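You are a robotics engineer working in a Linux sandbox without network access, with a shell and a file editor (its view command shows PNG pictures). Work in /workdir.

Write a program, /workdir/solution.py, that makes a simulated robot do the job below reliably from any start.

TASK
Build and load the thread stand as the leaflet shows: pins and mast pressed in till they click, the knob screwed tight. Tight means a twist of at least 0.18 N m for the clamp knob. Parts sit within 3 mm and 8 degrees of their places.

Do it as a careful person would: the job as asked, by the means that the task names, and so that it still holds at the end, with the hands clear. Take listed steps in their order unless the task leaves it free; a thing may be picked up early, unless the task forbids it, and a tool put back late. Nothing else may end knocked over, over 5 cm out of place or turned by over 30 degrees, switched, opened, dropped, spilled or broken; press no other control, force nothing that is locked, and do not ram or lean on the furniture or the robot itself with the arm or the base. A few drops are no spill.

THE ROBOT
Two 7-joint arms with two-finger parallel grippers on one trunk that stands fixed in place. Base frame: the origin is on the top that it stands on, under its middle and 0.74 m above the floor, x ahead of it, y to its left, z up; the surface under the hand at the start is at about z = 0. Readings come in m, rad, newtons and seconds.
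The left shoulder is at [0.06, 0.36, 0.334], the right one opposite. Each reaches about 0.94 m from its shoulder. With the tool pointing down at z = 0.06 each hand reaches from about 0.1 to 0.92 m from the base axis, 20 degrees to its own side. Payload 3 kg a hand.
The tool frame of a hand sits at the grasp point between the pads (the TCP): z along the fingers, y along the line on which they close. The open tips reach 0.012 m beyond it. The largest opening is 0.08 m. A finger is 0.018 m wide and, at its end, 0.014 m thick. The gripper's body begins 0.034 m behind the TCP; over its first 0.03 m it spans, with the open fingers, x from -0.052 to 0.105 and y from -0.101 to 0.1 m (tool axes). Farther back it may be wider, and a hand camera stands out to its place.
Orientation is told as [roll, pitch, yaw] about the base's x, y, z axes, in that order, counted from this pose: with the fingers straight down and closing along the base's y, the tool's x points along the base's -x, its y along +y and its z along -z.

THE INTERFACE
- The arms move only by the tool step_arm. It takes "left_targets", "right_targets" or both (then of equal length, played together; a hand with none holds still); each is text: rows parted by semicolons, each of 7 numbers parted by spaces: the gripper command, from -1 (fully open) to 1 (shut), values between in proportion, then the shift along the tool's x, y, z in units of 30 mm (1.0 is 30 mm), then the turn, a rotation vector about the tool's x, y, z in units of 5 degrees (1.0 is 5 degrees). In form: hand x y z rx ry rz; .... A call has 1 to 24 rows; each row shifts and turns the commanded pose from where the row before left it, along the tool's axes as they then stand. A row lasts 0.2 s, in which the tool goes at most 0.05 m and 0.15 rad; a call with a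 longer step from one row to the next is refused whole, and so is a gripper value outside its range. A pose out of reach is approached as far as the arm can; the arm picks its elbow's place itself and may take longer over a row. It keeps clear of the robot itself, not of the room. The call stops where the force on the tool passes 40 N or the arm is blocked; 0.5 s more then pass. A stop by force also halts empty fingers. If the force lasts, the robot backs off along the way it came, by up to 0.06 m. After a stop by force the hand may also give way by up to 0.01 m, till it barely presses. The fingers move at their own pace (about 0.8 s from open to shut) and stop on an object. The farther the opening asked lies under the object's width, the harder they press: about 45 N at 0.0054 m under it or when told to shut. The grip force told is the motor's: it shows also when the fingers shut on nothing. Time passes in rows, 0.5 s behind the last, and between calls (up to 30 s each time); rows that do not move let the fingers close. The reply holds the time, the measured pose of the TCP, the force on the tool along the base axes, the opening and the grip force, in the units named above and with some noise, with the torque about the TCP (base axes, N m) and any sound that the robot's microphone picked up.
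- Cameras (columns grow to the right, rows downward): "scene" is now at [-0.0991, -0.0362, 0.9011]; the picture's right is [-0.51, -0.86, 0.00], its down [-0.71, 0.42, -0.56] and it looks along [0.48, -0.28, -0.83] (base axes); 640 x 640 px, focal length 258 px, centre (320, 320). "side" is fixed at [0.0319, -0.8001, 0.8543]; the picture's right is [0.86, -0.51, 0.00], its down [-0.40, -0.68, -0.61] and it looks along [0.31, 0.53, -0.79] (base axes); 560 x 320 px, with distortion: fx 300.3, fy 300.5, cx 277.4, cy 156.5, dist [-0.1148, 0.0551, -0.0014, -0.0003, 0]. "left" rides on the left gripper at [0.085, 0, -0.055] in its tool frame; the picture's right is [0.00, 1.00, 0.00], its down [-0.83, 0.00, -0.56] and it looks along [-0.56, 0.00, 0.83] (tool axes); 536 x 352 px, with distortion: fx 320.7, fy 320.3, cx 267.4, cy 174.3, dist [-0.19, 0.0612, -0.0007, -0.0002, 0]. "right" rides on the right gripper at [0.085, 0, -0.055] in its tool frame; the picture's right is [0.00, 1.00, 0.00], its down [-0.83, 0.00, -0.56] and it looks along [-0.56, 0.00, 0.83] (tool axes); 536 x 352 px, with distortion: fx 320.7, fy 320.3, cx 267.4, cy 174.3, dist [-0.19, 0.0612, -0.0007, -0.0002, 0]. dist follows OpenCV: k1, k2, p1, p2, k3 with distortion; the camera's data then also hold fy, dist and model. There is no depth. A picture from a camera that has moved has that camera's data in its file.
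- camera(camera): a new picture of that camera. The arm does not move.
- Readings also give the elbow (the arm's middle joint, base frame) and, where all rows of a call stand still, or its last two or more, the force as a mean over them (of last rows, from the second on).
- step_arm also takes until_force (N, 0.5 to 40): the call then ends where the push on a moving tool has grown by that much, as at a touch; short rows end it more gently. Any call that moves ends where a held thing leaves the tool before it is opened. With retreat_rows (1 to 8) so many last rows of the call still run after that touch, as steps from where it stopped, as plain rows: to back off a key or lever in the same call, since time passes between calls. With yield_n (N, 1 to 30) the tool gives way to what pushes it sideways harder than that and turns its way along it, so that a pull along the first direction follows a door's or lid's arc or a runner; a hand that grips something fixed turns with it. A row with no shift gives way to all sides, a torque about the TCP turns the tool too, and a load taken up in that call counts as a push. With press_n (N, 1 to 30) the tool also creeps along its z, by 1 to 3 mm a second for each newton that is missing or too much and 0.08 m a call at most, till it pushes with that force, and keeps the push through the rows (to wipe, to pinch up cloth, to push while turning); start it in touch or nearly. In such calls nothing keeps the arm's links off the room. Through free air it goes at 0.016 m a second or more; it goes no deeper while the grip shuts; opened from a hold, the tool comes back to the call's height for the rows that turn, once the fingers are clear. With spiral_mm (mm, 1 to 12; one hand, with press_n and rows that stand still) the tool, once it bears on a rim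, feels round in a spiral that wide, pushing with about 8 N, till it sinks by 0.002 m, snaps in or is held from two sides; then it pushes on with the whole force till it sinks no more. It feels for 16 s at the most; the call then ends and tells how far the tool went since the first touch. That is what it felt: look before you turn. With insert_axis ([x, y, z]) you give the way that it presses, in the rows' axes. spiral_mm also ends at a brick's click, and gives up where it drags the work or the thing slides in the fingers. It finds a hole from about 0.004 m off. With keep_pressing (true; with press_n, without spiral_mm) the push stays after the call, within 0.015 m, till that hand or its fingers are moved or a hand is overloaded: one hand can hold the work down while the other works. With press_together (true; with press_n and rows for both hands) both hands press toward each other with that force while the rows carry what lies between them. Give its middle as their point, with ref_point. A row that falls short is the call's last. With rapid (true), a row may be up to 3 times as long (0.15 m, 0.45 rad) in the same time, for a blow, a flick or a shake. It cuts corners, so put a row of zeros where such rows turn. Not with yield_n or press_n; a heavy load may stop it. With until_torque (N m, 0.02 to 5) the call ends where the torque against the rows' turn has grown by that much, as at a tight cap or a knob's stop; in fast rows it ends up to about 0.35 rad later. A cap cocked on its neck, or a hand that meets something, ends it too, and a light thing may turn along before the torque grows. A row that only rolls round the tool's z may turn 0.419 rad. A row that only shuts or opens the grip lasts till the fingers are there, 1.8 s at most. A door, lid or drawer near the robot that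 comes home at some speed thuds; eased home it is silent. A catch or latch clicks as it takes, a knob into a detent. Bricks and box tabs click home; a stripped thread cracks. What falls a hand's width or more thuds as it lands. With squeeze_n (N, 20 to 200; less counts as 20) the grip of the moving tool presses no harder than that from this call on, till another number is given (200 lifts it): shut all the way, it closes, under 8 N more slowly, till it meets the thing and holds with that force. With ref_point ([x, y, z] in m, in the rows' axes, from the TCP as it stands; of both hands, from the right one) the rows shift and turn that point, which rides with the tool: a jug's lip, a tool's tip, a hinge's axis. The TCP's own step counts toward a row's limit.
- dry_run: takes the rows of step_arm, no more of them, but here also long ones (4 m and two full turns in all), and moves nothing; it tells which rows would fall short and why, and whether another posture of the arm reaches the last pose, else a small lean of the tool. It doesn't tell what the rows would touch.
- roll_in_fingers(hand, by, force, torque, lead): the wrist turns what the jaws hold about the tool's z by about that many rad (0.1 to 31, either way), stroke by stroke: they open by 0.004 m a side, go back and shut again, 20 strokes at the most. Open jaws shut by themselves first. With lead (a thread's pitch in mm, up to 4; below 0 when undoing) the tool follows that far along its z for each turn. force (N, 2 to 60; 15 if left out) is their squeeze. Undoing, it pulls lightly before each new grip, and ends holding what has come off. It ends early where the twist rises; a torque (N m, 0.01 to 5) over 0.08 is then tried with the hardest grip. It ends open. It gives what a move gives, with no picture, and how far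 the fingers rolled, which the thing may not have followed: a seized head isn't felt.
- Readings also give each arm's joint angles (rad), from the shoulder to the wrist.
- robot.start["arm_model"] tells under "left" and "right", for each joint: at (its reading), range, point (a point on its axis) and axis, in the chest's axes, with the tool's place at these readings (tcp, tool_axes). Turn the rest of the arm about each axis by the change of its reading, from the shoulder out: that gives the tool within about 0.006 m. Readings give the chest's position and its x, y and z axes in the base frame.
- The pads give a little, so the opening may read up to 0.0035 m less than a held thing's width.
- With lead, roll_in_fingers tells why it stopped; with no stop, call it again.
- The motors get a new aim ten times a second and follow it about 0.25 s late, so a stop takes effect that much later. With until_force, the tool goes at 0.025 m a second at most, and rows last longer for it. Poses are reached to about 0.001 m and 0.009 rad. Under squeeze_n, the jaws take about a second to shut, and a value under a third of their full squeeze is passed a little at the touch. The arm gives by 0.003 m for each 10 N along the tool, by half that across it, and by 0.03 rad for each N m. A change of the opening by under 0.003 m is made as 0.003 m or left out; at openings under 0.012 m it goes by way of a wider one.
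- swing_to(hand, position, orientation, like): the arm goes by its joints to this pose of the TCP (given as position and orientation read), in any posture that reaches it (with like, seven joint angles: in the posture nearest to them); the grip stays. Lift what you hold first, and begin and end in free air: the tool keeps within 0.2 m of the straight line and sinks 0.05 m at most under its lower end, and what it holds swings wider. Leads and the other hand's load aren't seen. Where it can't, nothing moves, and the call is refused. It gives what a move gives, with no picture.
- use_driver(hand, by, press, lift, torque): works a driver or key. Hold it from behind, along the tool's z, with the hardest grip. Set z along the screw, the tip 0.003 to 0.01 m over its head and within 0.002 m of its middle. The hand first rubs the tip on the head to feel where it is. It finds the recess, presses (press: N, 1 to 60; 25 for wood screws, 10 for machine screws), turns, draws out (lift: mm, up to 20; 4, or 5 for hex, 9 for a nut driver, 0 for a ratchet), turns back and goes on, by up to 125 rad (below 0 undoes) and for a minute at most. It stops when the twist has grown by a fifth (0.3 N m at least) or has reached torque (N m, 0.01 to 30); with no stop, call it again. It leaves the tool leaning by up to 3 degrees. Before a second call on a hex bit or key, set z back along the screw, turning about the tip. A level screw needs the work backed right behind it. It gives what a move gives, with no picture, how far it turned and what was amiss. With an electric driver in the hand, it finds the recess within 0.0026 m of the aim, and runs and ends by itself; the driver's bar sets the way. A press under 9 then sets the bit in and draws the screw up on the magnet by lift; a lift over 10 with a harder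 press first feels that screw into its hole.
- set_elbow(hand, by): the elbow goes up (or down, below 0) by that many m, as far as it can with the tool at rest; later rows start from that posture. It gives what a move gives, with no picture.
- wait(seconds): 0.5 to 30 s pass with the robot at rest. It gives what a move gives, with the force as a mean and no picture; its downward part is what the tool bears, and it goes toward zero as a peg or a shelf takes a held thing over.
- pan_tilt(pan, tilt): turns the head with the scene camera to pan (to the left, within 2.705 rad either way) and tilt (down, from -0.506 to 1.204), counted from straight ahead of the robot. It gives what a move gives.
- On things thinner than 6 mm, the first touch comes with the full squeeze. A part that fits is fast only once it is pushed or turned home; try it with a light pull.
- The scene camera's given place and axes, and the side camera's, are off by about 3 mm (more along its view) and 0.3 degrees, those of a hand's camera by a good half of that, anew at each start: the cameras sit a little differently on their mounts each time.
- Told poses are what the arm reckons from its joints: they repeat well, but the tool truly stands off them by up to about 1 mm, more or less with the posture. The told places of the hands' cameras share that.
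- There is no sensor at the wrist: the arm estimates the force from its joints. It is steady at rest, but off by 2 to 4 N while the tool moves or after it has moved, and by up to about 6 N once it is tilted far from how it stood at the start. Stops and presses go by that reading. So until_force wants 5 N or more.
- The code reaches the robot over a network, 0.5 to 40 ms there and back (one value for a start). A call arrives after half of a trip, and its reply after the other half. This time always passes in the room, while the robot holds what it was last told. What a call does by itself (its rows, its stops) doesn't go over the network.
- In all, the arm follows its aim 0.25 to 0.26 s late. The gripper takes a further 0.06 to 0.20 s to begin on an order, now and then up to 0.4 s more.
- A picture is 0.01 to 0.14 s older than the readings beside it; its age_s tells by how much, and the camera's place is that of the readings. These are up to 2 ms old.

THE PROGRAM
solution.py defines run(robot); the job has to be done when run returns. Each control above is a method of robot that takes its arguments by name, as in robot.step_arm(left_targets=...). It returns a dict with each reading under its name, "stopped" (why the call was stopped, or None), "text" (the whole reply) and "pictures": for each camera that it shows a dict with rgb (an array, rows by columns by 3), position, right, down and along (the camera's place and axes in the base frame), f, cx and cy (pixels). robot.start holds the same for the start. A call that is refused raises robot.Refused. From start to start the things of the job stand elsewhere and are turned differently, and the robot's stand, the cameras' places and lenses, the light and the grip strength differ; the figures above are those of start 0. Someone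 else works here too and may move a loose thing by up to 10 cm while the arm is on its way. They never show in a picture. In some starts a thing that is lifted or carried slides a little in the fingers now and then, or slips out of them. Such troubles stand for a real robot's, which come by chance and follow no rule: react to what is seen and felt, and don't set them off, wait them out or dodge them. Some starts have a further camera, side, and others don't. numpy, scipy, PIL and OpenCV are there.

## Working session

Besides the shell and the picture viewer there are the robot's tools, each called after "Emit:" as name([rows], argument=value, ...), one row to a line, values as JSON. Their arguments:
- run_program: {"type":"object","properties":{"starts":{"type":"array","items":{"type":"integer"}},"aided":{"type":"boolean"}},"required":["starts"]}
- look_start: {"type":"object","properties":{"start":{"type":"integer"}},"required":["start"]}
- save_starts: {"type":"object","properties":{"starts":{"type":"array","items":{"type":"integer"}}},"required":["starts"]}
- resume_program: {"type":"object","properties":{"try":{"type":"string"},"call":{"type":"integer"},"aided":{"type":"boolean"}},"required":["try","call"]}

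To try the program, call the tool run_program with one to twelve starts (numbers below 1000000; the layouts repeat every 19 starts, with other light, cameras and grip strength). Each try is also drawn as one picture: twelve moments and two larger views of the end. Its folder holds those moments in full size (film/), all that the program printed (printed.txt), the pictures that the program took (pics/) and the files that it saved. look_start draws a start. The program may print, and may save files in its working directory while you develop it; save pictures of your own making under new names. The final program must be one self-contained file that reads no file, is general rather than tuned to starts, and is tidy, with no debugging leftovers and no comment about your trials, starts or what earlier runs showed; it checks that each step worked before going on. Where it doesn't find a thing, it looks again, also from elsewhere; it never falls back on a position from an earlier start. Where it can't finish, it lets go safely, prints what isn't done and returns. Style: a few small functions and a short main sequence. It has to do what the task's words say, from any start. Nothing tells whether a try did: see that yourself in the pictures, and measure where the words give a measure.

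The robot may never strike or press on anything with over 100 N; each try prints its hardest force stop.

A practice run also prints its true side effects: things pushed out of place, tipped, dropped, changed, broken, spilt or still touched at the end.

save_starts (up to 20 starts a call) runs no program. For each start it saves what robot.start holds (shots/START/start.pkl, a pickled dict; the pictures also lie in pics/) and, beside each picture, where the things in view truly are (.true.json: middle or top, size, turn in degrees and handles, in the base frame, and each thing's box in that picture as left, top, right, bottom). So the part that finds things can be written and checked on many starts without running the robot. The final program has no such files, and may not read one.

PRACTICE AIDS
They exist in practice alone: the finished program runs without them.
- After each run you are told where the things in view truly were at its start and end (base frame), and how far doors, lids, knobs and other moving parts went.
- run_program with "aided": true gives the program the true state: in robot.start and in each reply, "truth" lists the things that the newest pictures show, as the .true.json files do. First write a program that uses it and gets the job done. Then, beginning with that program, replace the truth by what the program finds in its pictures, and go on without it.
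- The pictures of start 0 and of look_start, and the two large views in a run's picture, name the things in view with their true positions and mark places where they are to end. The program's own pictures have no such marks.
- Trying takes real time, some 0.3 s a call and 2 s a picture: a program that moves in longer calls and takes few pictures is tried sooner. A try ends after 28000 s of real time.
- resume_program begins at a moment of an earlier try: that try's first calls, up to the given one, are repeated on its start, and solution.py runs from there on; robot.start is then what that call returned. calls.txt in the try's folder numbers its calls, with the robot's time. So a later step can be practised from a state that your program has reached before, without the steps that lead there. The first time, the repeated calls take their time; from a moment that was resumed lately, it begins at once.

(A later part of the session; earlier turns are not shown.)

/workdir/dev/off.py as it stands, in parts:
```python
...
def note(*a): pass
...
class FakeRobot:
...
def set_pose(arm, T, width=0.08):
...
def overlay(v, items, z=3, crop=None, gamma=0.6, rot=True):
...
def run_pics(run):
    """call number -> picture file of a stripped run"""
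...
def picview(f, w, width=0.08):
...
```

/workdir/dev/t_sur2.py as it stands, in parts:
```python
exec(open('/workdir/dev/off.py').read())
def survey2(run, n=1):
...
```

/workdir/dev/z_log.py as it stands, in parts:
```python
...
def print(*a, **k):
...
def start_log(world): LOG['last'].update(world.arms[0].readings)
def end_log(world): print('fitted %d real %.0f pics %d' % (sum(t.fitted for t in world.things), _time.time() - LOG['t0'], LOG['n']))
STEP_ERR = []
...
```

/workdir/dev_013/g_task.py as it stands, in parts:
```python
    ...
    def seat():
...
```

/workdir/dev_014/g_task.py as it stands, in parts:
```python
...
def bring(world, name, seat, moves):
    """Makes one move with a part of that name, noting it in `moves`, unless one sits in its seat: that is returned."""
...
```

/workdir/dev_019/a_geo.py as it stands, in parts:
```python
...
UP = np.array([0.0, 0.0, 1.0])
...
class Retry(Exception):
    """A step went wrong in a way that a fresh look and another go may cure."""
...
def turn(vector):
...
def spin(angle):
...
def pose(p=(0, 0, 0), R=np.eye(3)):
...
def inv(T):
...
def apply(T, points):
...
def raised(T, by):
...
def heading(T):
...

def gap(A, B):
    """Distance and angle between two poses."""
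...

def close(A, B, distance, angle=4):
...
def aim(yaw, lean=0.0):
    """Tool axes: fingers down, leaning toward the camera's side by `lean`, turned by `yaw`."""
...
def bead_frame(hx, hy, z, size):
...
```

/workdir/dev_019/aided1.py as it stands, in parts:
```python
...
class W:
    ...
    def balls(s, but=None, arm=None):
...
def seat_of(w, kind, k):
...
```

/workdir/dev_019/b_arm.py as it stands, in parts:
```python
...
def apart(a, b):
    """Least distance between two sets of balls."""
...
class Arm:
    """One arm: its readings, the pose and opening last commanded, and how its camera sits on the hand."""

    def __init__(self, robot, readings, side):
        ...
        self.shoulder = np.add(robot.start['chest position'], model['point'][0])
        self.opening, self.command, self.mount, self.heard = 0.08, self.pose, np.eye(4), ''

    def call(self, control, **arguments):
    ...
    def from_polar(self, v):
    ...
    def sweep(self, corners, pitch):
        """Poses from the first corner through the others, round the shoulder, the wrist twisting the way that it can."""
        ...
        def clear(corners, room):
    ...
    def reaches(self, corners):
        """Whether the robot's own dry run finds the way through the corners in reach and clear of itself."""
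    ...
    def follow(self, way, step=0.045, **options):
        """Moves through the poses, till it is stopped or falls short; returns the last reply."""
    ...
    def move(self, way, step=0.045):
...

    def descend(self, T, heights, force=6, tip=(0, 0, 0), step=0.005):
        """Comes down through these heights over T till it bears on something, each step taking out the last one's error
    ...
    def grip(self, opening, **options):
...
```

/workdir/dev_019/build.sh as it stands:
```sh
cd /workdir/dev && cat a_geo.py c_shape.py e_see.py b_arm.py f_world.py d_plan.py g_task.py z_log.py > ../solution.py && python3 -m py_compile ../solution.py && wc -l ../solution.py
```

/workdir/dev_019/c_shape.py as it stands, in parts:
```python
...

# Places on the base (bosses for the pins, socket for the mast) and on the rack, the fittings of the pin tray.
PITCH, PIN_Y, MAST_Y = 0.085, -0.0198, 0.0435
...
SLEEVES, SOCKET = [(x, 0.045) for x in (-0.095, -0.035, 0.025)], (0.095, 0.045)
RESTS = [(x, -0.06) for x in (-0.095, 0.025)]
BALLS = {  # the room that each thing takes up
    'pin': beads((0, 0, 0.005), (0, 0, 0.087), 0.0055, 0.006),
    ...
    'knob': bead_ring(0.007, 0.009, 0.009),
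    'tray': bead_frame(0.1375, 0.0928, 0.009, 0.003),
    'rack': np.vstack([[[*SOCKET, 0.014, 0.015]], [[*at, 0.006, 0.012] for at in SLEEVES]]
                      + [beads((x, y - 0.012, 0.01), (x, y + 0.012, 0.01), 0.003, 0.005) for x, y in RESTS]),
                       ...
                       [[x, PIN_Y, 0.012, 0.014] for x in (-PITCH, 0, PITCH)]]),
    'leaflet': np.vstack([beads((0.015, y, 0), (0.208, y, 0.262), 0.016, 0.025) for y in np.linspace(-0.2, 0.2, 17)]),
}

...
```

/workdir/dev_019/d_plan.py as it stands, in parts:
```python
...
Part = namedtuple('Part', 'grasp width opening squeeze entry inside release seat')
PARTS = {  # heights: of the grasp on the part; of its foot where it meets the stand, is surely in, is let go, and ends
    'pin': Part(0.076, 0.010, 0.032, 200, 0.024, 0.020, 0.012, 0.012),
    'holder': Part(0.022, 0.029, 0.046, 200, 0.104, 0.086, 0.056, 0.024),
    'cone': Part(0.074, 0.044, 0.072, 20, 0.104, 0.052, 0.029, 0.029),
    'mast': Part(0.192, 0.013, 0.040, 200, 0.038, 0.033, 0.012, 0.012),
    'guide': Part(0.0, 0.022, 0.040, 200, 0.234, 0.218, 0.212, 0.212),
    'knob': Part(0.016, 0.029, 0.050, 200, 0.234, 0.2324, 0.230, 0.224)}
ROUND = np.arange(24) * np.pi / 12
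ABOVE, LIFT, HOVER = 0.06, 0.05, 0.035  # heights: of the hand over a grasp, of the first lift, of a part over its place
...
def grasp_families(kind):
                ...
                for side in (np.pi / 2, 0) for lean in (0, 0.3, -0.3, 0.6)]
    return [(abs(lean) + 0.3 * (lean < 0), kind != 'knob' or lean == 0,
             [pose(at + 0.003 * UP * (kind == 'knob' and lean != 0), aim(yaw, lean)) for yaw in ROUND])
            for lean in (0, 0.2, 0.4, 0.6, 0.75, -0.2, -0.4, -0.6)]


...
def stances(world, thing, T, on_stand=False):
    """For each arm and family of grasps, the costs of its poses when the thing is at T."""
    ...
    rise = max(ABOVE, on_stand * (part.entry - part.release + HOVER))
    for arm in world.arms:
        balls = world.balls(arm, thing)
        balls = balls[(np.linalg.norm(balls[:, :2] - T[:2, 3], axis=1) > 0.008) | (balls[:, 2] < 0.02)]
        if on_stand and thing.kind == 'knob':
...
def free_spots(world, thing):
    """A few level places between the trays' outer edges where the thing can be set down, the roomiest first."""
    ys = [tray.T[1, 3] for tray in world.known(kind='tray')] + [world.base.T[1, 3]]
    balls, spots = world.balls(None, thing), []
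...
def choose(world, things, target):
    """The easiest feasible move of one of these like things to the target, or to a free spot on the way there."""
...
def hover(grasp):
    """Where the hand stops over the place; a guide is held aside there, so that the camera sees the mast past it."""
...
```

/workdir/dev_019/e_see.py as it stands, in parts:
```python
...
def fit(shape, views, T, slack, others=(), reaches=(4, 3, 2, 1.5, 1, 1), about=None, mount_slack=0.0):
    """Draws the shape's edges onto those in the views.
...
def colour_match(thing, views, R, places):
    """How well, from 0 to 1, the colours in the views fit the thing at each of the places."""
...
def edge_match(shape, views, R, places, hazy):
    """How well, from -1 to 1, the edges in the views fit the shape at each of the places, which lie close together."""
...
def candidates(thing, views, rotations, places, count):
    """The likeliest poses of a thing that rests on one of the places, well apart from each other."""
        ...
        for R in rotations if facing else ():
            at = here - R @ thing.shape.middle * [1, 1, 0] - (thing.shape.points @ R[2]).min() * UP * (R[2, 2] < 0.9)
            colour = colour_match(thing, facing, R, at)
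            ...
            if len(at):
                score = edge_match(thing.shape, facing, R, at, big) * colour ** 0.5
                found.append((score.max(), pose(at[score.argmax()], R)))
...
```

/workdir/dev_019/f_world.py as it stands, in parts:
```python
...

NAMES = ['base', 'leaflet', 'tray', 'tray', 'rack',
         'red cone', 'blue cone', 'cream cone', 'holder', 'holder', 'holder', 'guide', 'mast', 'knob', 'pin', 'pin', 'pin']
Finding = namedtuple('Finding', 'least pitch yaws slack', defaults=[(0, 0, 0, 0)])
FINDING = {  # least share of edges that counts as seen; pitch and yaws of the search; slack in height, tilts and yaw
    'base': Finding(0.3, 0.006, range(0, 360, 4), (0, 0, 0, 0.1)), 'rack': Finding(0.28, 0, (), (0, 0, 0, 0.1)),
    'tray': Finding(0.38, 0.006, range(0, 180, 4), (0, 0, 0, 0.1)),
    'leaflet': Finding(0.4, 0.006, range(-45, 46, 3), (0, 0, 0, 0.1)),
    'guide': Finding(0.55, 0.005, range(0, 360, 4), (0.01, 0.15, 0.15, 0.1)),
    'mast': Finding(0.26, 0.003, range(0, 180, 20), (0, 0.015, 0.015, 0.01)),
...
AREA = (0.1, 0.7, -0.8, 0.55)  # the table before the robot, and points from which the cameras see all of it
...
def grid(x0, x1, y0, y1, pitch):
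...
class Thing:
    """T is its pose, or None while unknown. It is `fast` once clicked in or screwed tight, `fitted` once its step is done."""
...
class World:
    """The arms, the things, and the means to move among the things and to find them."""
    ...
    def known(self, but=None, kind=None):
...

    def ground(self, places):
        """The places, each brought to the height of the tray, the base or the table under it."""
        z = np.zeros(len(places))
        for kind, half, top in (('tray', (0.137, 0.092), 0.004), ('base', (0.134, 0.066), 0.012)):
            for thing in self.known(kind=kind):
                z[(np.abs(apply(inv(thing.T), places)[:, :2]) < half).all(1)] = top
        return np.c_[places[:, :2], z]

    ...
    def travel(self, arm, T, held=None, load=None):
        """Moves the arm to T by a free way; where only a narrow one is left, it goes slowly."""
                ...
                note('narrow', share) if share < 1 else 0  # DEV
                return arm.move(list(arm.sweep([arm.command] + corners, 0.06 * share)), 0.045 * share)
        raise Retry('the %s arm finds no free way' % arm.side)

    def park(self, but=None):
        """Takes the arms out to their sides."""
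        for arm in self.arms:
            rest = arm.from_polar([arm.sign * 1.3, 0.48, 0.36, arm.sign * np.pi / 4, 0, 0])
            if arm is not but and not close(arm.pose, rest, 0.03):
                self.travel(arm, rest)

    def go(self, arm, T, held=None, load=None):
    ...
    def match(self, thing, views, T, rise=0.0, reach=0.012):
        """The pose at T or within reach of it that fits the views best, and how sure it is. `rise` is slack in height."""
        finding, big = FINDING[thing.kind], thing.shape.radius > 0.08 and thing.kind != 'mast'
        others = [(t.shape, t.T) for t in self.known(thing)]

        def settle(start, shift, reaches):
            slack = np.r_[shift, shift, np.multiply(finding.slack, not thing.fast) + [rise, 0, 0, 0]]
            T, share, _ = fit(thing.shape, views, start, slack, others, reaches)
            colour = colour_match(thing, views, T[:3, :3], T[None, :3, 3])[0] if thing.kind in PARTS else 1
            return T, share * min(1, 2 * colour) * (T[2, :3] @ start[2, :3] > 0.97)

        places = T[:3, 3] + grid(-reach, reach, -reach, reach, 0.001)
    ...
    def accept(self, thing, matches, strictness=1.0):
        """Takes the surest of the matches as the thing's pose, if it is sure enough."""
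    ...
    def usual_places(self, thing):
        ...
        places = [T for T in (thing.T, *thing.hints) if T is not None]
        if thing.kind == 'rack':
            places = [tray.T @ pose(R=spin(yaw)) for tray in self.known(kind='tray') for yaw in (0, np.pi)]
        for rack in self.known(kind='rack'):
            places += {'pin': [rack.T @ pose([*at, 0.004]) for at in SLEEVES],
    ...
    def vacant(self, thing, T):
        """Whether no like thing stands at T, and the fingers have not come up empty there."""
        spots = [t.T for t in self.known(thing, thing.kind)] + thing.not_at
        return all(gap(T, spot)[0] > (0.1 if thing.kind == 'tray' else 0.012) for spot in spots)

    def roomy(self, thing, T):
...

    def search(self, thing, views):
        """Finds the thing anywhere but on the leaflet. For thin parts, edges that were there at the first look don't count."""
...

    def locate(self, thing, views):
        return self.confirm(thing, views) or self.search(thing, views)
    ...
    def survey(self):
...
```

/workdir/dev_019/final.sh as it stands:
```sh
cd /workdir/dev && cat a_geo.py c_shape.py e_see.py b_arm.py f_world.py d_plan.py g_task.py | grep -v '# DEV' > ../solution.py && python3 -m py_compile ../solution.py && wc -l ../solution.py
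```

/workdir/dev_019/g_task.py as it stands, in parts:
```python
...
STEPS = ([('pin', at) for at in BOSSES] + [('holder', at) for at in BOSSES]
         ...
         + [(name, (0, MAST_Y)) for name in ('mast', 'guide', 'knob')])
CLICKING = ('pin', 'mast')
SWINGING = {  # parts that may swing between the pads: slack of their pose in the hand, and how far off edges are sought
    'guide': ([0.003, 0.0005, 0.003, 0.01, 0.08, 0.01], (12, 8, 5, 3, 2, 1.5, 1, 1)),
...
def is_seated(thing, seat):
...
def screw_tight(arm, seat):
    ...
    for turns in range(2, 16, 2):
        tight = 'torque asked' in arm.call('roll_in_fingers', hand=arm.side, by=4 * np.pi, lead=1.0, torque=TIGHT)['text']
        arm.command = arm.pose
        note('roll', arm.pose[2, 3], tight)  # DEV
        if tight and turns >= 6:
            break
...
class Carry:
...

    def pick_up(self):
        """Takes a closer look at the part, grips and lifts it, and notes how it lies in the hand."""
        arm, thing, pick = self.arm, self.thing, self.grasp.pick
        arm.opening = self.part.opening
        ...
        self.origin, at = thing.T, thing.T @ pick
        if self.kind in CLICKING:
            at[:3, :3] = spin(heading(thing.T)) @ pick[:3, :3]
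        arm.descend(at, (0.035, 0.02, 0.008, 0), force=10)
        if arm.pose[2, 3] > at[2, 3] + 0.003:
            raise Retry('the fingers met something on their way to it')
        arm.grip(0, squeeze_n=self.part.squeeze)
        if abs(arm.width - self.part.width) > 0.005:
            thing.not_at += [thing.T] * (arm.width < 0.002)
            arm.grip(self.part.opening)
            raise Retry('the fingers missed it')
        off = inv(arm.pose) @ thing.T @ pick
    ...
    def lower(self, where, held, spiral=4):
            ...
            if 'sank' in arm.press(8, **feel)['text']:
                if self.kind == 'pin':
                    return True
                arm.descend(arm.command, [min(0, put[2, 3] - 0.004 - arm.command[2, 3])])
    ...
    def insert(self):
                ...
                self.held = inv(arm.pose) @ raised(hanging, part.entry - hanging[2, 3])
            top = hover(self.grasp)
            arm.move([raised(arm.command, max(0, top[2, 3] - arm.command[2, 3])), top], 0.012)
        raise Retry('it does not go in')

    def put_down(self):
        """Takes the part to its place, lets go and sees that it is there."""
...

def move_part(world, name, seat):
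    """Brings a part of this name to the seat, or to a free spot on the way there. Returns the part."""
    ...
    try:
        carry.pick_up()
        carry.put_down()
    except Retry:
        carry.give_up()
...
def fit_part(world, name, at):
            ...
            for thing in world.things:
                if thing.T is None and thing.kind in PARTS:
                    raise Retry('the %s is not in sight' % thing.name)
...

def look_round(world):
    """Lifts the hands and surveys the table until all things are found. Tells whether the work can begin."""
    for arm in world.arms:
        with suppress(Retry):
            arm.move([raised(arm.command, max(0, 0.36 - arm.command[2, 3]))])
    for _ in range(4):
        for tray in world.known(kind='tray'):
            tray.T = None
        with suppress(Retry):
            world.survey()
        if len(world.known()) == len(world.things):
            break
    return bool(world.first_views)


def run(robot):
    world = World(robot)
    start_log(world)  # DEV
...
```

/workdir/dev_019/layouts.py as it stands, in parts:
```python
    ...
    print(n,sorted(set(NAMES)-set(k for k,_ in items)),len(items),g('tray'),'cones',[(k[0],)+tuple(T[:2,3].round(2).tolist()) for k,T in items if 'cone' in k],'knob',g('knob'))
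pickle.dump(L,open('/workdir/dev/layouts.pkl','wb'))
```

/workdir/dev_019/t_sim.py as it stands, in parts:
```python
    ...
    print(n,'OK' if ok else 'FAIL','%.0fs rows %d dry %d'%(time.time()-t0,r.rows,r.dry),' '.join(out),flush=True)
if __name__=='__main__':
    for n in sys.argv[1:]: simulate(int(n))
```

```bash
cd /workdir && python3 - <<'E'
import re
def sub(f,a,b,n=1):
    s=open('dev/'+f).read(); assert s.count(a)>=1,(f,a); assert n!=1 or s.count(a)==1,(f,a,s.count(a)); open('dev/'+f,'w').write(s.replace(a,b))
# ---- shapes
sub('c_shape.py',"""    'tray': bead_frame(0.1375, 0.0928, 0.009, 0.003),
    'rack': np.vstack([[[*SOCKET, 0.014, 0.015]], [[*at, 0.006, 0.012] for at in SLEEVES]]""",
"""    'tray': TRAY_RIM,
    'rack': np.vstack([TRAY_RIM, [[*SOCKET, 0.014, 0.015]], [[*at, 0.006, 0.012] for at in SLEEVES]]""")
sub('c_shape.py',"BALLS = {  # the room","TRAY_RIM = bead_frame(0.1375, 0.0928, 0.009, 0.003)\nBALLS = {  # the room")
sub('c_shape.py',"on the rack, the fittings of the pin tray.","on the rack, the tray that holds pins and mast.")
sub('c_shape.py',"0.016, 0.025) for y in np.linspace(-0.2, 0.2, 17)]),\n}","""0.018, 0.025) for y in np.linspace(-0.205, 0.205, 17)]),
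}
PLATES = {'tray': (0.137, 0.092, 0.004), 'rack': (0.137, 0.092, 0.004), 'base': (0.134, 0.066, 0.012)}  # half sizes and top
TOPPLED = {'cone': turn([0, np.pi / 2 + 0.094, 0]), 'pin': turn([0, np.pi / 2, 0])}  # how these parts lie once they have fallen""")
sub('a_geo.py',"def gap(A, B):","def lies(T):\n    return T[2, 2] < 0.5\n\n\ndef gap(A, B):")
sub('e_see.py',"""            at = here - R @ thing.shape.middle * [1, 1, 0] - (thing.shape.points @ R[2]).min() * UP * (R[2, 2] < 0.9)""",
"""            at = here - R @ thing.shape.middle * [1, 1, 0] - (thing.shape.points @ R[2]).min() * UP * lies(R)""")
sub('e_see.py',"score = edge_match(thing.shape, facing, R, at, big) * colour ** 0.5","score = edge_match(thing.shape, facing, R, at, big or lies(R)) * colour ** 0.5")
# ---- world
sub('f_world.py',"NAMES = ['base', 'leaflet', 'tray', 'tray', 'rack',\n","NAMES = ['base', 'leaflet', 'rack', 'tray',\n")
sub('f_world.py',"FINDING = {","LOOSE = (0.01, 0.15, 0.15, 0.1)\nFINDING = {")
sub('f_world.py',"'rack': Finding(0.28, 0, (), (0, 0, 0, 0.1)),","'rack': Finding(0.28, 0.006, range(0, 360, 4), (0, 0, 0, 0.1)),")
sub('f_world.py',"range(0, 360, 4), (0.01, 0.15, 0.15, 0.1)),","range(0, 360, 4), LOOSE),")
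sub('f_world.py','''    def ground(self, places):
        """The places, each brought to the height of the tray, the base or the table under it."""
        z = np.zeros(len(places))
        for kind, half, top in (('tray', (0.137, 0.092), 0.004), ('base', (0.134, 0.066), 0.012)):
            for thing in self.known(kind=kind):
                z[(np.abs(apply(inv(thing.T), places)[:, :2]) < half).all(1)] = top
''','''    def ground(self, places, but=None):
        """The places, each brought to the height of the tray, the base or the table under it."""
        z = np.zeros(len(places))
        for kind, (*half, top) in PLATES.items():
            for thing in self.known(but, kind):
                z[(np.abs(apply(inv(thing.T), places)[:, :2]) < half).all(1)] = top
''')
sub('f_world.py','''                return arm.move(list(arm.sweep([arm.command] + corners, 0.06 * share)), 0.045 * share)
''','''                arm.trail = [arm.command, *arm.sweep([arm.command] + corners, 0.06 * share)]
                return arm.move(arm.trail[1:], 0.045 * share)
''')
sub('f_world.py','''        """Takes the arms out to their sides."""
        for arm in self.arms:
            rest = arm.from_polar([arm.sign * 1.3, 0.48, 0.36, arm.sign * np.pi / 4, 0, 0])
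            if arm is not but and not close(arm.pose, rest, 0.03):
                self.travel(arm, rest)
''','''        """Takes the arms out to their sides; one that is hemmed in first backs out the way it came."""
        for arm in self.arms:
            rest = arm.from_polar([arm.sign * 1.3, 0.48, 0.36, arm.sign * np.pi / 4, 0, 0])
            while arm is not but and not close(arm.pose, rest, 0.03):
                try:
                    self.travel(arm, rest)
                    break
                except Retry:
                    if not arm.back_up():
                        raise
''')
sub('f_world.py',"slack = np.r_[shift, shift, np.multiply(finding.slack, not thing.fast) + [rise, 0, 0, 0]]",
 "slack = np.r_[shift, shift, np.multiply(LOOSE if lies(T) else finding.slack, not thing.fast) + [rise, 0, 0, 0]]")
sub('f_world.py',"""        finding, big = FINDING[thing.kind], thing.shape.radius > 0.08 and thing.kind != 'mast'
""","""        finding, big = FINDING[thing.kind], lies(T) or thing.shape.radius > 0.08 and thing.kind != 'mast'
""")
sub('f_world.py','''            T, share, _ = fit(thing.shape, views, start, slack, others, reaches)
            colour = colour_match(thing, views, T[:3, :3], T[None, :3, 3])[0] if thing.kind in PARTS else 1
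            return T, share * min(1, 2 * colour) * (T[2, :3] @ start[2, :3] > 0.97)
''','''            end, share, _ = fit(thing.shape, views, start, slack, others, reaches, pose(apply(start, pivot)))
            colour = colour_match(thing, views, end[:3, :3], end[None, :3, 3])[0] if thing.kind in PARTS else 1
            return end, share * min(1, 2 * colour) * (end[2, :3] @ start[2, :3] > 0.97)
''')
sub('f_world.py',"        others = [(t.shape, t.T) for t in self.known(thing)]\n","        others, pivot = [(t.shape, t.T) for t in self.known(thing)], thing.shape.middle * lies(T)\n")
sub('f_world.py',"""        if thing.kind == 'rack':
            places = [tray.T @ pose(R=spin(yaw)) for tray in self.known(kind='tray') for yaw in (0, np.pi)]
""","")
sub('f_world.py',"return all(gap(T, spot)[0] > (0.1 if thing.kind == 'tray' else 0.012) for spot in spots)","return all(gap(T, spot)[0] > 0.012 for spot in spots)")
s=open('dev/f_world.py').read()
a=s.index("    def search(self"); b=s.index("    def locate(self")
s=s[:a]+'''    def open_places(self, thing):
        """Where the thing may rest: not on the leaflet, and on a tray or the base only if it is a part."""
        places = self.ground(grid(*AREA, FINDING[thing.kind].pitch), thing)
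        for leaflet in self.known(thing, 'leaflet'):
            places = places[(np.abs(apply(inv(leaflet.T), places)[:, :2] - [0.11, 0]) > [0.11, 0.21]).any(1)]
        return places + 0.004 * UP * (thing.kind == 'guide') if thing.kind in PARTS else places[places[:, 2] == 0]

    def guesses(self, thing, views):
        """Rough poses of the thing. The rack is sought by its tray; a part that got lost may have toppled."""
        places, turns = self.open_places(thing), [spin(np.radians(yaw)) for yaw in FINDING[thing.kind].yaws]
        found = candidates(Thing('tray') if thing.kind == 'rack' else thing, views, turns, places, 12)
        if thing.kind in TOPPLED and thing.lost_at is not None:
            near = places[np.linalg.norm(places[:, :2] - thing.lost_at, axis=1) < 0.4]
            turns = [spin(np.radians(yaw)) @ TOPPLED[thing.kind] for yaw in range(0, 360, 8)]
            found += candidates(thing, views, turns, near, 12)
        return [T for T in found if self.vacant(thing, T)]

    def search(self, thing, views):
        """Finds the thing wherever it is. For thin parts, edges that were there at the first look don't count."""
        matches = [self.match(thing, views, T, reach=0.003) for T in self.guesses(thing, views)]
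        if thing.kind == 'leaflet':  # its foot fixes all but where it stands along that line
            matches = [self.match(thing, views, T @ pose([0, y, 0]), reach=0.003)
                       for T, _ in sorted(matches, key=lambda m: m[1])[-1:] for y in np.arange(-0.15, 0.15, 0.006)]
        if thing.kind in CLICKING:
            matches = [(T, sure - max(0, edge_match(thing.shape, self.first_views, T[:3, :3], T[None, :3, 3], False)[0]))
                       for T, sure in matches]
        return self.accept(thing, [(T, sure) for T, sure in matches
                                   if self.vacant(thing, T) and (thing.kind not in PARTS or self.roomy(thing, T))])

'''+s[b:]
open('dev/f_world.py','w').write(s)
# ---- arm
sub('b_arm.py',"self.opening, self.command, self.mount, self.heard = 0.08, self.pose, np.eye(4), ''","self.opening, self.command, self.mount, self.heard, self.trail = 0.08, self.pose, np.eye(4), '', []")
sub('b_arm.py','"""One arm: its readings, the pose and opening last commanded, and how its camera sits on the hand."""','"""One arm: its readings, the pose and opening last commanded, its last way, and how its camera sits on the hand."""')
sub('b_arm.py','''    def descend(self,''','''    def back_up(self):
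        """Goes a few steps back along the last way. Tells whether any of it was left."""
        here = np.argmin([gap(T, self.pose)[0] for T in self.trail] or 0)
        way, self.trail = self.trail[max(0, here - 3):here + 1], self.trail[:max(0, here - 3)]
        note('back up', len(way))  # DEV
        if way:
            self.follow(way[::-1], 0.015, until_force=15)
        return bool(way)

    def descend(self,''')
# ---- plan
sub('d_plan.py',"'knob': Part(0.016, 0.029, 0.050, 200, 0.234, 0.2324, 0.230, 0.224)}","'knob': Part(0.016, 0.029, 0.050, 200, 0.234, 0.2312, 0.230, 0.224)}")
sub('d_plan.py','''    return [(abs(lean) + 0.3 * (lean < 0), kind != 'knob' or lean == 0,
             [pose(at + 0.003 * UP * (kind == 'knob' and lean != 0), aim(yaw, lean)) for yaw in ROUND])
            for lean in (0, 0.2, 0.4, 0.6, 0.75, -0.2, -0.4, -0.6)]
''','''    usual = [(abs(lean) + 0.3 * (lean < 0), kind != 'knob' or lean == 0,
              [pose(at + 0.003 * UP * (kind == 'knob' and lean != 0), aim(yaw, lean)) for yaw in ROUND])
             for lean in (0, 0.2, 0.4, 0.6, 0.75, -0.2, -0.4, -0.6)]
    steep = [(1, False, [pose(at + spin(yaw) @ [-0.011 * (kind == 'pin'), 0, 0], aim(yaw, lean)) for yaw in ROUND])
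             for lean in (-0.75, -0.85, -0.95)]  # to stand a toppled part up; a pin lies so flat that only the tips take it
    return usual + steep * (kind in TOPPLED)
''')
sub('d_plan.py',"ys = [tray.T[1, 3] for tray in world.known(kind='tray')] + [world.base.T[1, 3]]","ys = [plate.T[1, 3] for plate in world.known() if plate.kind in PLATES]")
# ---- task
sub('g_task.py',"CLICKING = ('pin', 'mast')\n","")
sub('d_plan.py',"ROUND = np.arange","CLICKING = ('pin', 'mast')\nROUND = np.arange")
sub('g_task.py','''        tight = 'torque asked' in arm.call('roll_in_fingers', hand=arm.side, by=4 * np.pi, lead=1.0, torque=TIGHT)['text']
        arm.command = arm.pose
        note('roll', arm.pose[2, 3], tight)  # DEV
''','''        told = arm.call('roll_in_fingers', hand=arm.side, by=4 * np.pi, lead=1.0, torque=TIGHT)['text']
        arm.command, tight = arm.pose, 'torque asked' in told
        note('roll', arm.pose[2, 3], tight)  # DEV
        if 'shut on nothing' in told:
            raise Retry('it fell off the mast')
''')
sub('g_task.py','''    def pick_up(self):
        """Takes a closer look at the part, grips and lifts it, and notes how it lies in the hand."""
''','''    def reach(self):
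        """Takes a closer look at the part and brings the open fingers round it."""
''')
sub('g_task.py',"        if self.kind in CLICKING:\n            at[:3, :3]","        if self.kind in CLICKING and not lies(thing.T):\n            at[:3, :3]")
sub('g_task.py','''            raise Retry('the fingers met something on their way to it')
''','''            raise Retry('the fingers met something on their way to it')

    def lift(self):
        """Grips and lifts the part, and notes how it lies in the hand."""
        arm, thing, pick = self.arm, self.thing, self.grasp.pick
''')
sub('g_task.py',"                if self.kind == 'pin':\n                    return True","                if self.kind in ('pin', 'knob'):\n                    return True")
sub('g_task.py','''            top = hover(self.grasp)
''','''            elif self.kind == 'knob':  # should its thread have caught after all, lifting it would draw out the mast
                arm.move([arm.command @ pose(R=spin(-1))])
            top = hover(self.grasp)
''')
s=open('dev/g_task.py').read()
a=s.index("    def put_down(self"); b=s.index("def move_part(")
s=s[:a]+'''    def bring(self):
        """Takes the part to its place on the stand, or sets it down on the free spot."""
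        self.go(hover(self.grasp))
        if self.grasp.final:
            self.insert()
        else:
            self.arm.descend(self.grasp.where @ self.turned @ inv(self.held), (0.02, 0.008, -0.004))

    def let_go(self):
        """Makes the part fast if it is to be, lets go and sees that it is there."""
        arm, thing, final = self.arm, self.thing, self.grasp.final
        thing.T = (self.seat() if final else self.grasp.where) @ self.turned
        thing.fast = final and (screw_tight(arm, self.seat()) if self.kind == 'knob' else self.kind in CLICKING)
        arm.grip(self.part.opening)
        arm.move([raised(arm.command, ABOVE)], 0.02)
        if not self.seen(thing, rise=0.003 * (final and not thing.fast), reach=0.002 if final else 0.008):
            raise Retry('it is not where it was put')
        if final and not is_seated(thing, self.seat()):
            raise Retry('it does not sit right')

    def give_up(self):
        """Puts back what the hand still holds, or failing that sets it down where it is, and lifts the hand clear."""
        arm, thing = self.arm, self.thing
        thing.lost_at, thing.hints = arm.pose[:2, 3], [self.origin, self.seat()]
        thing.failed.append(self.grasp)
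        if arm.holds:
            with suppress(Retry):
                self.go(raised(self.origin @ self.grasp.pick, LIFT))
                thing.T = self.origin
                if self.kind in CLICKING and not lies(self.origin):
                    self.lower(self.origin, self.held)
            with suppress(Retry):
                arm.descend(arm.command, [-arm.command[2, 3]], step=0.002)
        with suppress(Retry):
            arm.grip(self.part.opening)
            if arm.reaches([raised(arm.command, ABOVE)]):
                arm.follow([raised(arm.command, ABOVE)], 0.02, until_force=15)


'''+s[b:]
s=s.replace('''        carry.pick_up()
        carry.put_down()
''','''        carry.reach()
        if name != 'knob' or not close(carry.thing.T, seat(), 0.009):  # a knob on the stud is only screwed on
            carry.lift()
            carry.bring()
        carry.let_go()
''')
s=s.replace("if thing.T is None and thing.kind in PARTS:","if thing.T is None and thing.kind != 'tray':")
a=s.index("def look_round("); b=s.index("    for arm in world.arms:\n        with suppress(Retry):\n            world.park")
s=s[:a]+'''def look_round(world):
    """Lifts the hands and surveys the table."""
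    for arm in world.arms:
        with suppress(Retry):
            arm.move([raised(arm.command, max(0, 0.36 - arm.command[2, 3]))])
    with suppress(Retry):
        world.survey()


def run(robot):
    world, steps = World(robot), list(STEPS)
    start_log(world)  # DEV
    if not resumed(world, steps): look_round(world)  # DEV
    #F look_round(world)
    while steps and fit_part(world, *steps[0]):
        steps.pop(0)
'''+s[b:]
open('dev/g_task.py','w').write(s)
sub('z_log.py',"def end_log","def resumed(world, steps): return False\ndef end_log")
E
sed -i "s/grep -v '# DEV'/grep -v '# DEV' | sed 's\/#F \/\/'/" dev/final.sh; cat dev/final.sh; sh dev/build.sh
cat > dev/t_sur3.py <<'E'
"""first survey offline on many runs; errors against the true layouts"""
exec(open('/workdir/dev/off.py').read())
LAY=pickle.load(open('/workdir/dev/layouts.pkl','rb'))
def survey3(run):
    global report
    w = World(FakeRobot()); m=run_pics(run); it=iter([m[c] for c in sorted(m)]); out={}
    lay=LAY[int(run.split('start')[1])%19]
    w.look=lambda arm: picview(next(it),w); w.go=lambda *a: None
    def report(world, thing, T, sure, matches):
        rest = sorted((m[1] for m in matches if gap(m[0], T)[0] > 0.015 or gap(m[0], T)[1] > 0.5 and thing.kind in('rack','base','guide')), reverse=True)[:1] if T is not None else []
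        out[thing]=(sure,rest[0] if rest else 0)
    t0=time.time(); w.survey(); s=[]; worst=(0,''); low=(9,'')
    for t in w.things:
        if t.T is None: s.append('%s MISSING %.2f'%(t.name,out.get(t,(0,))[0])); continue
        e=min(gap(t.T,T)[0] for k,T in lay if k==t.name)*1e3
        if t.kind in PARTS: worst=max(worst,(round(e,1),t.name)); low=min(low,(round(out[t][0]/FINDING[t.kind].least,2),t.name))
        else: s.append('%s %.2f/%.2f %.0fmm'%(t.name[:4],*out[t],e))
    print(run[5:], '%.0fs'%(time.time()-t0), ' | '.join(s), 'worst %.1f %s low %.2f %s'%(*worst,*low), flush=True)
for run in sys.argv[1:]: survey3(run)
E
export OMP_NUM_THREADS=1 OPENBLAS_NUM_THREADS=1; (python3 dev/t_sur3.py runs/019_start1011 runs/019_start1006 &  python3 dev/t_sur3.py runs/016_start137 runs/020_start1011; wait)
```

```text
cd /workdir/dev && cat a_geo.py c_shape.py e_see.py b_arm.py f_world.py d_plan.py g_task.py | grep -v '# DEV' | sed 's/#F //' > ../solution.py && python3 -m py_compile ../solution.py && wc -l ../solution.py
1295 ../solution.py
016_start137 100s base 0.71/0.00 1mm | leaf 0.70/0.55 3mm | rack 0.47/0.17 1mm | tray 0.54/0.29 3mm worst 1.6 red cone low 1.31 guide
019_start1011 112s base 0.71/0.00 1mm | leaf 0.71/0.57 2mm | rack 0.51/0.14 1mm | tray 0.53/0.29 1mm worst 1.4 pin low 1.33 guide
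020_start1011 108s base 0.71/0.00 1mm | leaf 0.70/0.56 2mm | rack 0.51/0.14 1mm | tray 0.51/0.28 1mm worst 1.6 pin low 1.27 guide
019_start1006 99s base 0.65/0.00 1mm | leaf 0.64/0.62 6mm | rack 0.40/0.18 1mm | tray 0.51/0.31 1mm worst 1.9 mast low 1.20 guide
```

```bash
cd /workdir && export OMP_NUM_THREADS=1 OPENBLAS_NUM_THREADS=1; (nohup python3 dev/t_sur3.py runs/019_start10{07,08,09,10,12,13,14,15} runs/017_* runs/016_start1{33,36,38,40,41,42,46,47,50} > v/sur3.txt 2>&1 &) ; cat > dev/t21.py <<'E'
exec(open('/workdir/dev/off.py').read())
LAY=pickle.load(open('/workdir/dev/layouts.pkl','rb'))
run='runs/019_start1006'; w=World(FakeRobot()); m=run_pics(run); vs=[picview(m[c],w) for c in sorted(m)[:6]]
T=[T for k,T in LAY[1006%19] if k=='leaflet'][0]; print(T[:3,3],np.degrees(heading(T)))
mont([overlay(v,[(SHAPES['leaflet'],T)],2,gamma=.8) for v in vs[1:5]],2,'v/a.png',0.7)
for y in np.arange(-.03,.031,.006): print('%.3f %.2f'%(y,fit(SHAPES['leaflet'],vs,T@pose([0,y,0]),[.003,.0001,0,0,0,.02])[1]),end=' | ')
E
python3 dev/t21.py
```

```text
[ 0.4995 -0.019   0.    ] -1.0000000000000013
-0.030 0.55 | -0.024 0.55 | -0.018 0.57 | -0.012 0.59 | -0.006 0.60 | -0.000 0.58 | 0.006 0.63 | 0.012 0.56 | 0.018 0.52 | 0.024 0.51 | 0.030 0.50 | 
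```

View /workdir/v/a.png

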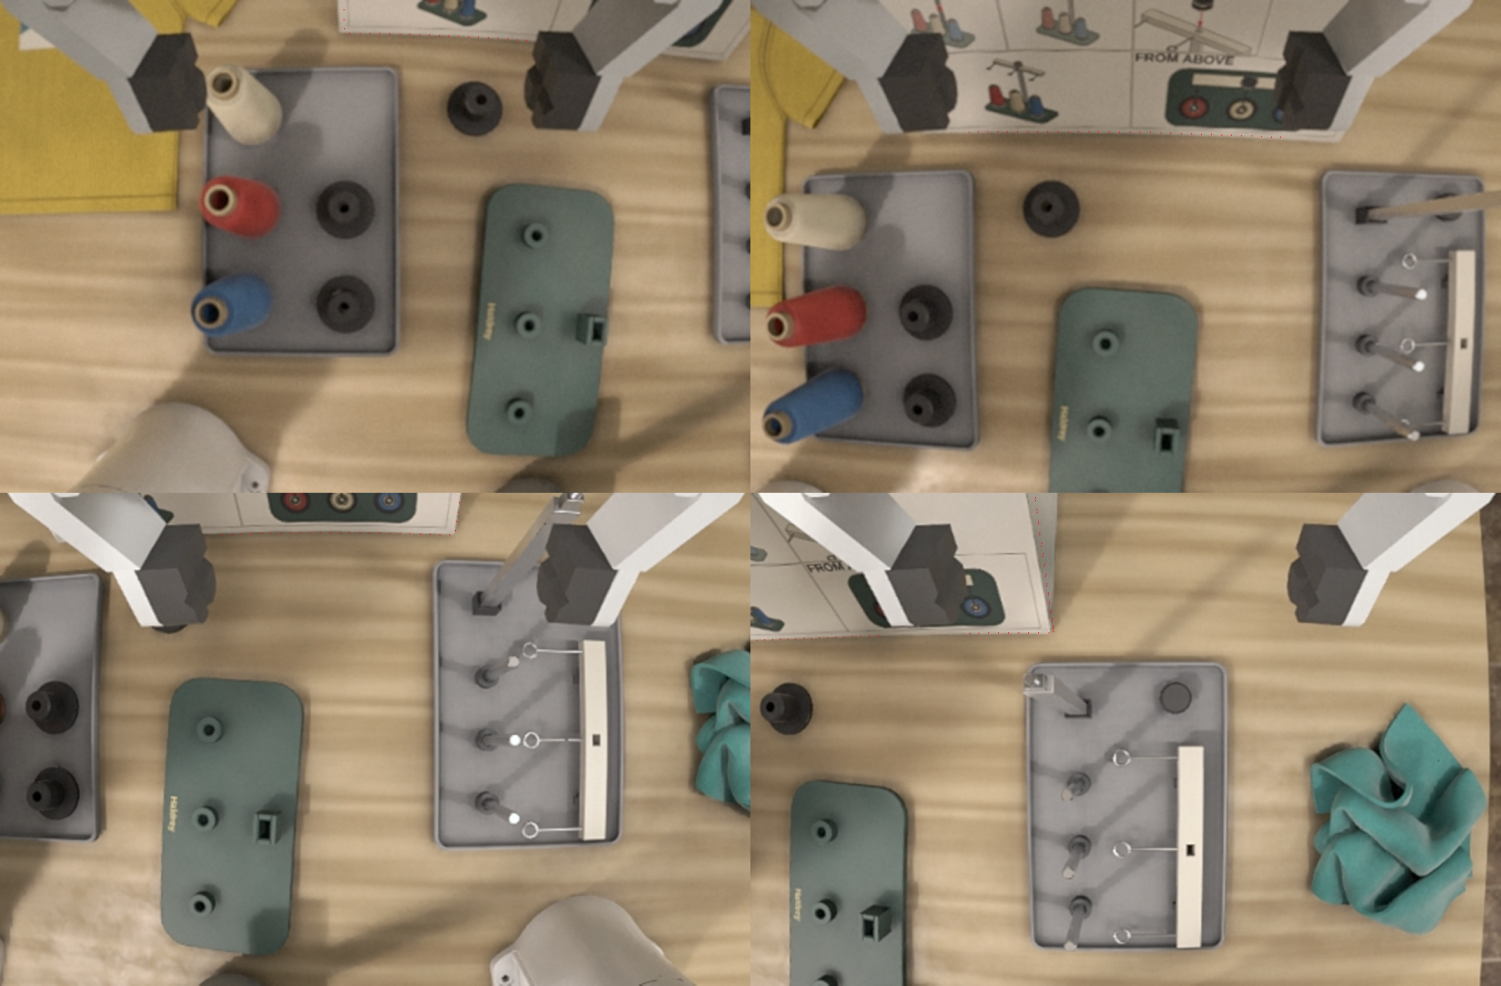

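```bash
cd /workdir && export OMP_NUM_THREADS=1 OPENBLAS_NUM_THREADS=1; sed -i 's/np.linspace(-0.205, 0.205, 17)/np.linspace(-0.215, 0.215, 18)/' dev/c_shape.py && python3 - <<'E'
import pickle
L=pickle.load(open('/workdir/dev/layouts.pkl','rb')); print([(k,T[:2,3].round(2).tolist()) for k,T in L[0] if k in('tray','rack')])
E
cat > dev/t_lie.py <<'E'
"""how often a toppled part can be stood up, over layouts and random falls"""
exec(open('/workdir/dev/t_sim.py').read().split("if __name__")[0])
def setup(n,done):
    r=Sim(n%19); w=r.w=World(r); items=list(LAY[n%19]); rack=[T for k,T in items if k=='rack'][0]
    items=[(k,T) for k,T in items if k!='tray' or gap(T,rack)[0]>.05]
    for t in w.things:
        i=[k for k,_ in items].index(t.name); t.T=items.pop(i)[1]
    for name,at in STEPS[:done]:
        t=[t for t in w.things if t.name==name and not t.fitted][0]; t.T=seat_of(w,t.kind,at); t.fitted=True
    for a in w.arms: set_pose(a,a.from_polar([a.sign*1.3,.48,.36,a.sign*np.pi/4,0,0]))
    return r,w
if __name__=='__main__':
    rng=np.random.default_rng(int(sys.argv[2])); res=[]
    for i in range(int(sys.argv[3])):
        n=rng.integers(19); done=rng.integers(3)+(6 if sys.argv[1]=='cone' else 0); r,w=setup(n,done); name,at=STEPS[done]
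        t=[t for t in w.things if t.name==name and not t.fitted][0]; seat=seat_of(w,t.kind,at); home=t.T
        while True:
            p=home[:3,3]+(seat-home)[:3,3]*rng.random()**2+rng.normal(0,.05,3); R=spin(rng.uniform(0,6.3))@TOPPLED[t.kind]
            p=w.ground(p[None])[0]-R@t.shape.middle*[1,1,0]-(t.shape.points@R[2]).min()*UP; t.T=pose(p,R)
            if apart(t.balls,w.balls(None,t))>0: break
        t0=time.time(); picks=stances(w,t,t.T); anyp=any(np.isfinite(c).any() for c in picks.values())
        try: g=choose(w,[t],seat); s='%s lean#%d cost %.1f'%(g.arm.side,g.family,g.cost); res.append(1)
        except Retry: s='NO (pick possible: %s)'%anyp; res.append(0)
        print(n,name,apply(t.T,t.shape.middle).round(2),'%4.0f'%np.degrees(np.arctan2(t.T[1,2],t.T[0,2])),s,'%.0fs'%(time.time()-t0),flush=True)
    print(np.mean(res))
E
timeout 560 python3 dev/t_lie.py cone 0 24
```

```text
[('rack', [0.32, -0.5]), ('tray', [0.32, 0.03]), ('tray', [0.32, -0.5])]
16 cream cone [0.3  0.26 0.03]   63 left lean#9 cost 6.1 6s
1 blue cone [0.29 0.27 0.03]   45 left lean#9 cost 5.7 4s
0 blue cone [0.25 0.01 0.03] -135 right lean#10 cost 8.2 7s
0 red cone [0.34 0.07 0.03]   83 NO (pick possible: False) 6s
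14 red cone [0.34 0.08 0.03] -180 NO (pick possible: False) 6s
0 cream cone [ 0.32 -0.02  0.03] -138 NO (pick possible: False) 7s
9 red cone [0.34 0.02 0.03] -134 left lean#9 cost 6.1 6s
13 blue cone [0.26 0.35 0.03]  150 NO (pick possible: False) 7s
16 blue cone [0.25 0.24 0.03]   -6 left lean#9 cost 4.8 6s
0 cream cone [0.57 0.07 0.02]   59 left lean#9 cost 5.3 6s
4 blue cone [ 0.29 -0.02  0.03] -104 left lean#9 cost 5.4 6s
5 blue cone [0.25 0.26 0.03]   55 left lean#9 cost 5.0 6s
6 cream cone [0.34 0.23 0.03]  123 NO (pick possible: False) 4s
5 red cone [0.29 0.24 0.03] -128 right lean#10 cost 7.5 6s
2 blue cone [0.28 0.29 0.03]   15 left lean#9 cost 5.7 5s
6 red cone [0.34 0.23 0.03]  106 NO (pick possible: False) 5s
3 red cone [0.27 0.11 0.03] -130 right lean#9 cost 5.7 6s
16 blue cone [0.25 0.23 0.03]   -9 left lean#9 cost 4.8 6s
9 blue cone [0.25 0.04 0.03]    5 left lean#9 cost 4.8 6s
11 cream cone [0.37 0.3  0.03]  -78 left lean#9 cost 4.8 6s
0 blue cone [0.33 0.08 0.03]  162 right lean#10 cost 7.7 7s
10 cream cone [0.31 0.23 0.03]  -49 left lean#9 cost 5.0 7s
0 red cone [0.28 0.04 0.03] -139 NO (pick possible: False) 6s
12 cream cone [0.38 0.22 0.03]  -25 left lean#10 cost 6.2 5s
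0.7083333333333334
```

```bash
cd /workdir && export OMP_NUM_THREADS=1 OPENBLAS_NUM_THREADS=1; python3 - <<'E'
s=open('/workdir/dev/t_lie.py').read()
s=s.replace("""        t0=time.time(); picks""","""        if len(sys.argv)>4:
            for nm,a in STEPS[done+1:done//3*3+3]:
                o=[x for x in w.things if x.name==nm and not x.fitted and x is not t][0]; o.T=seat_of(w,o.kind,a); o.fitted=True
        t0=time.time(); picks""")
open('/workdir/dev/t_lie.py','w').write(s)
E
timeout 280 python3 dev/t_lie.py cone 0 24 last | grep -E 'NO|^0\.[0-9]*$|^1\.0'; timeout 290 python3 dev/t_lie.py pin 1 24 last; cat v/sur3.txt
```

```text
0 cream cone [ 0.32 -0.02  0.03] -138 NO (pick possible: False) 7s
13 blue cone [0.26 0.35 0.03]  150 NO (pick possible: False) 6s
6 cream cone [0.34 0.23 0.03]  123 NO (pick possible: False) 5s
5 red cone [0.29 0.24 0.03] -128 NO (pick possible: False) 6s
0.8333333333333334
8 pin [ 0.24 -0.07  0.02]  153 NO (pick possible: False) 7s
5 pin [ 0.39 -0.1   0.  ] -169 NO (pick possible: False) 7s
16 pin [ 0.28 -0.09  0.02]   53 right lean#9 cost 5.9 7s
10 pin [ 0.38 -0.29  0.01]  114 NO (pick possible: False) 7s
0 pin [ 0.27 -0.49  0.01]   93 NO (pick possible: False) 7s
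5 pin [ 0.26 -0.2   0.01]  -57 NO (pick possible: False) 7s
13 pin [0.38 0.   0.  ]   73 NO (pick possible: False) 8s
7 pin [ 0.25 -0.05  0.02] -110 left lean#9 cost 6.1 8s
11 pin [ 0.3  -0.16  0.  ]   -3 NO (pick possible: False) 7s
12 pin [ 0.35 -0.23  0.01] -178 NO (pick possible: False) 7s
0 pin [ 0.26 -0.43  0.01]    1 NO (pick possible: False) 7s
7 pin [ 0.15 -0.09  0.  ]  -74 NO (pick possible: False) 7s
10 pin [ 0.34 -0.15  0.  ]  -77 NO (pick possible: False) 7s
15 pin [ 0.32 -0.25  0.01] -169 NO (pick possible: False) 7s
16 pin [ 0.27 -0.27  0.01]   57 NO (pick possible: False) 8s
0 pin [ 0.29 -0.35  0.02]  130 NO (pick possible: False) 7s
2 pin [ 0.25 -0.19  0.  ]   35 NO (pick possible: False) 7s
15 pin [ 0.24 -0.05  0.  ] -113 left lean#9 cost 5.2 9s
3 pin [ 0.1  -0.09  0.  ]  168 NO (pick possible: False) 7s
18 pin [ 0.17 -0.12  0.  ]  -76 NO (pick possible: True) 18s
8 pin [ 0.21 -0.1   0.  ]   24 NO (pick possible: False) 7s
4 pin [ 0.38 -0.49  0.01] -180 NO (pick possible: False) 6s
6 pin [ 0.35 -0.18  0.  ]  -18 NO (pick possible: False) 8s
8 pin [ 0.3 -0.1  0. ]   19 right lean#9 cost 5.1 8s
0.16666666666666666
019_start1007 84s base 0.71/0.00 1mm | leaf 0.72/0.57 3mm | rack 0.48/0.18 1mm | tray 0.58/0.32 2mm worst 2.4 guide low 1.18 guide
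019_start1008 86s base 0.68/0.00 1mm | leaf 0.72/0.52 4mm | rack 0.44/0.18 0mm | tray 0.54/0.34 2mm worst 1.3 mast low 1.20 guide
019_start1009 88s base 0.62/0.00 1mm | leaf 0.65/0.53 3mm | rack 0.44/0.22 0mm | tray 0.51/0.34 1mm worst 3.8 guide low 1.18 guide
019_start1010 113s base 0.75/0.00 1mm | leaf 0.70/0.60 3mm | rack 0.52/0.19 1mm | tray 0.54/0.34 1mm worst 4.7 guide low 1.22 guide
019_start1012 112s base 0.70/0.00 1mm | leaf 0.73/0.63 3mm | rack 0.48/0.18 1mm | tray 0.52/0.34 1mm worst 6.7 guide low 1.23 guide
```

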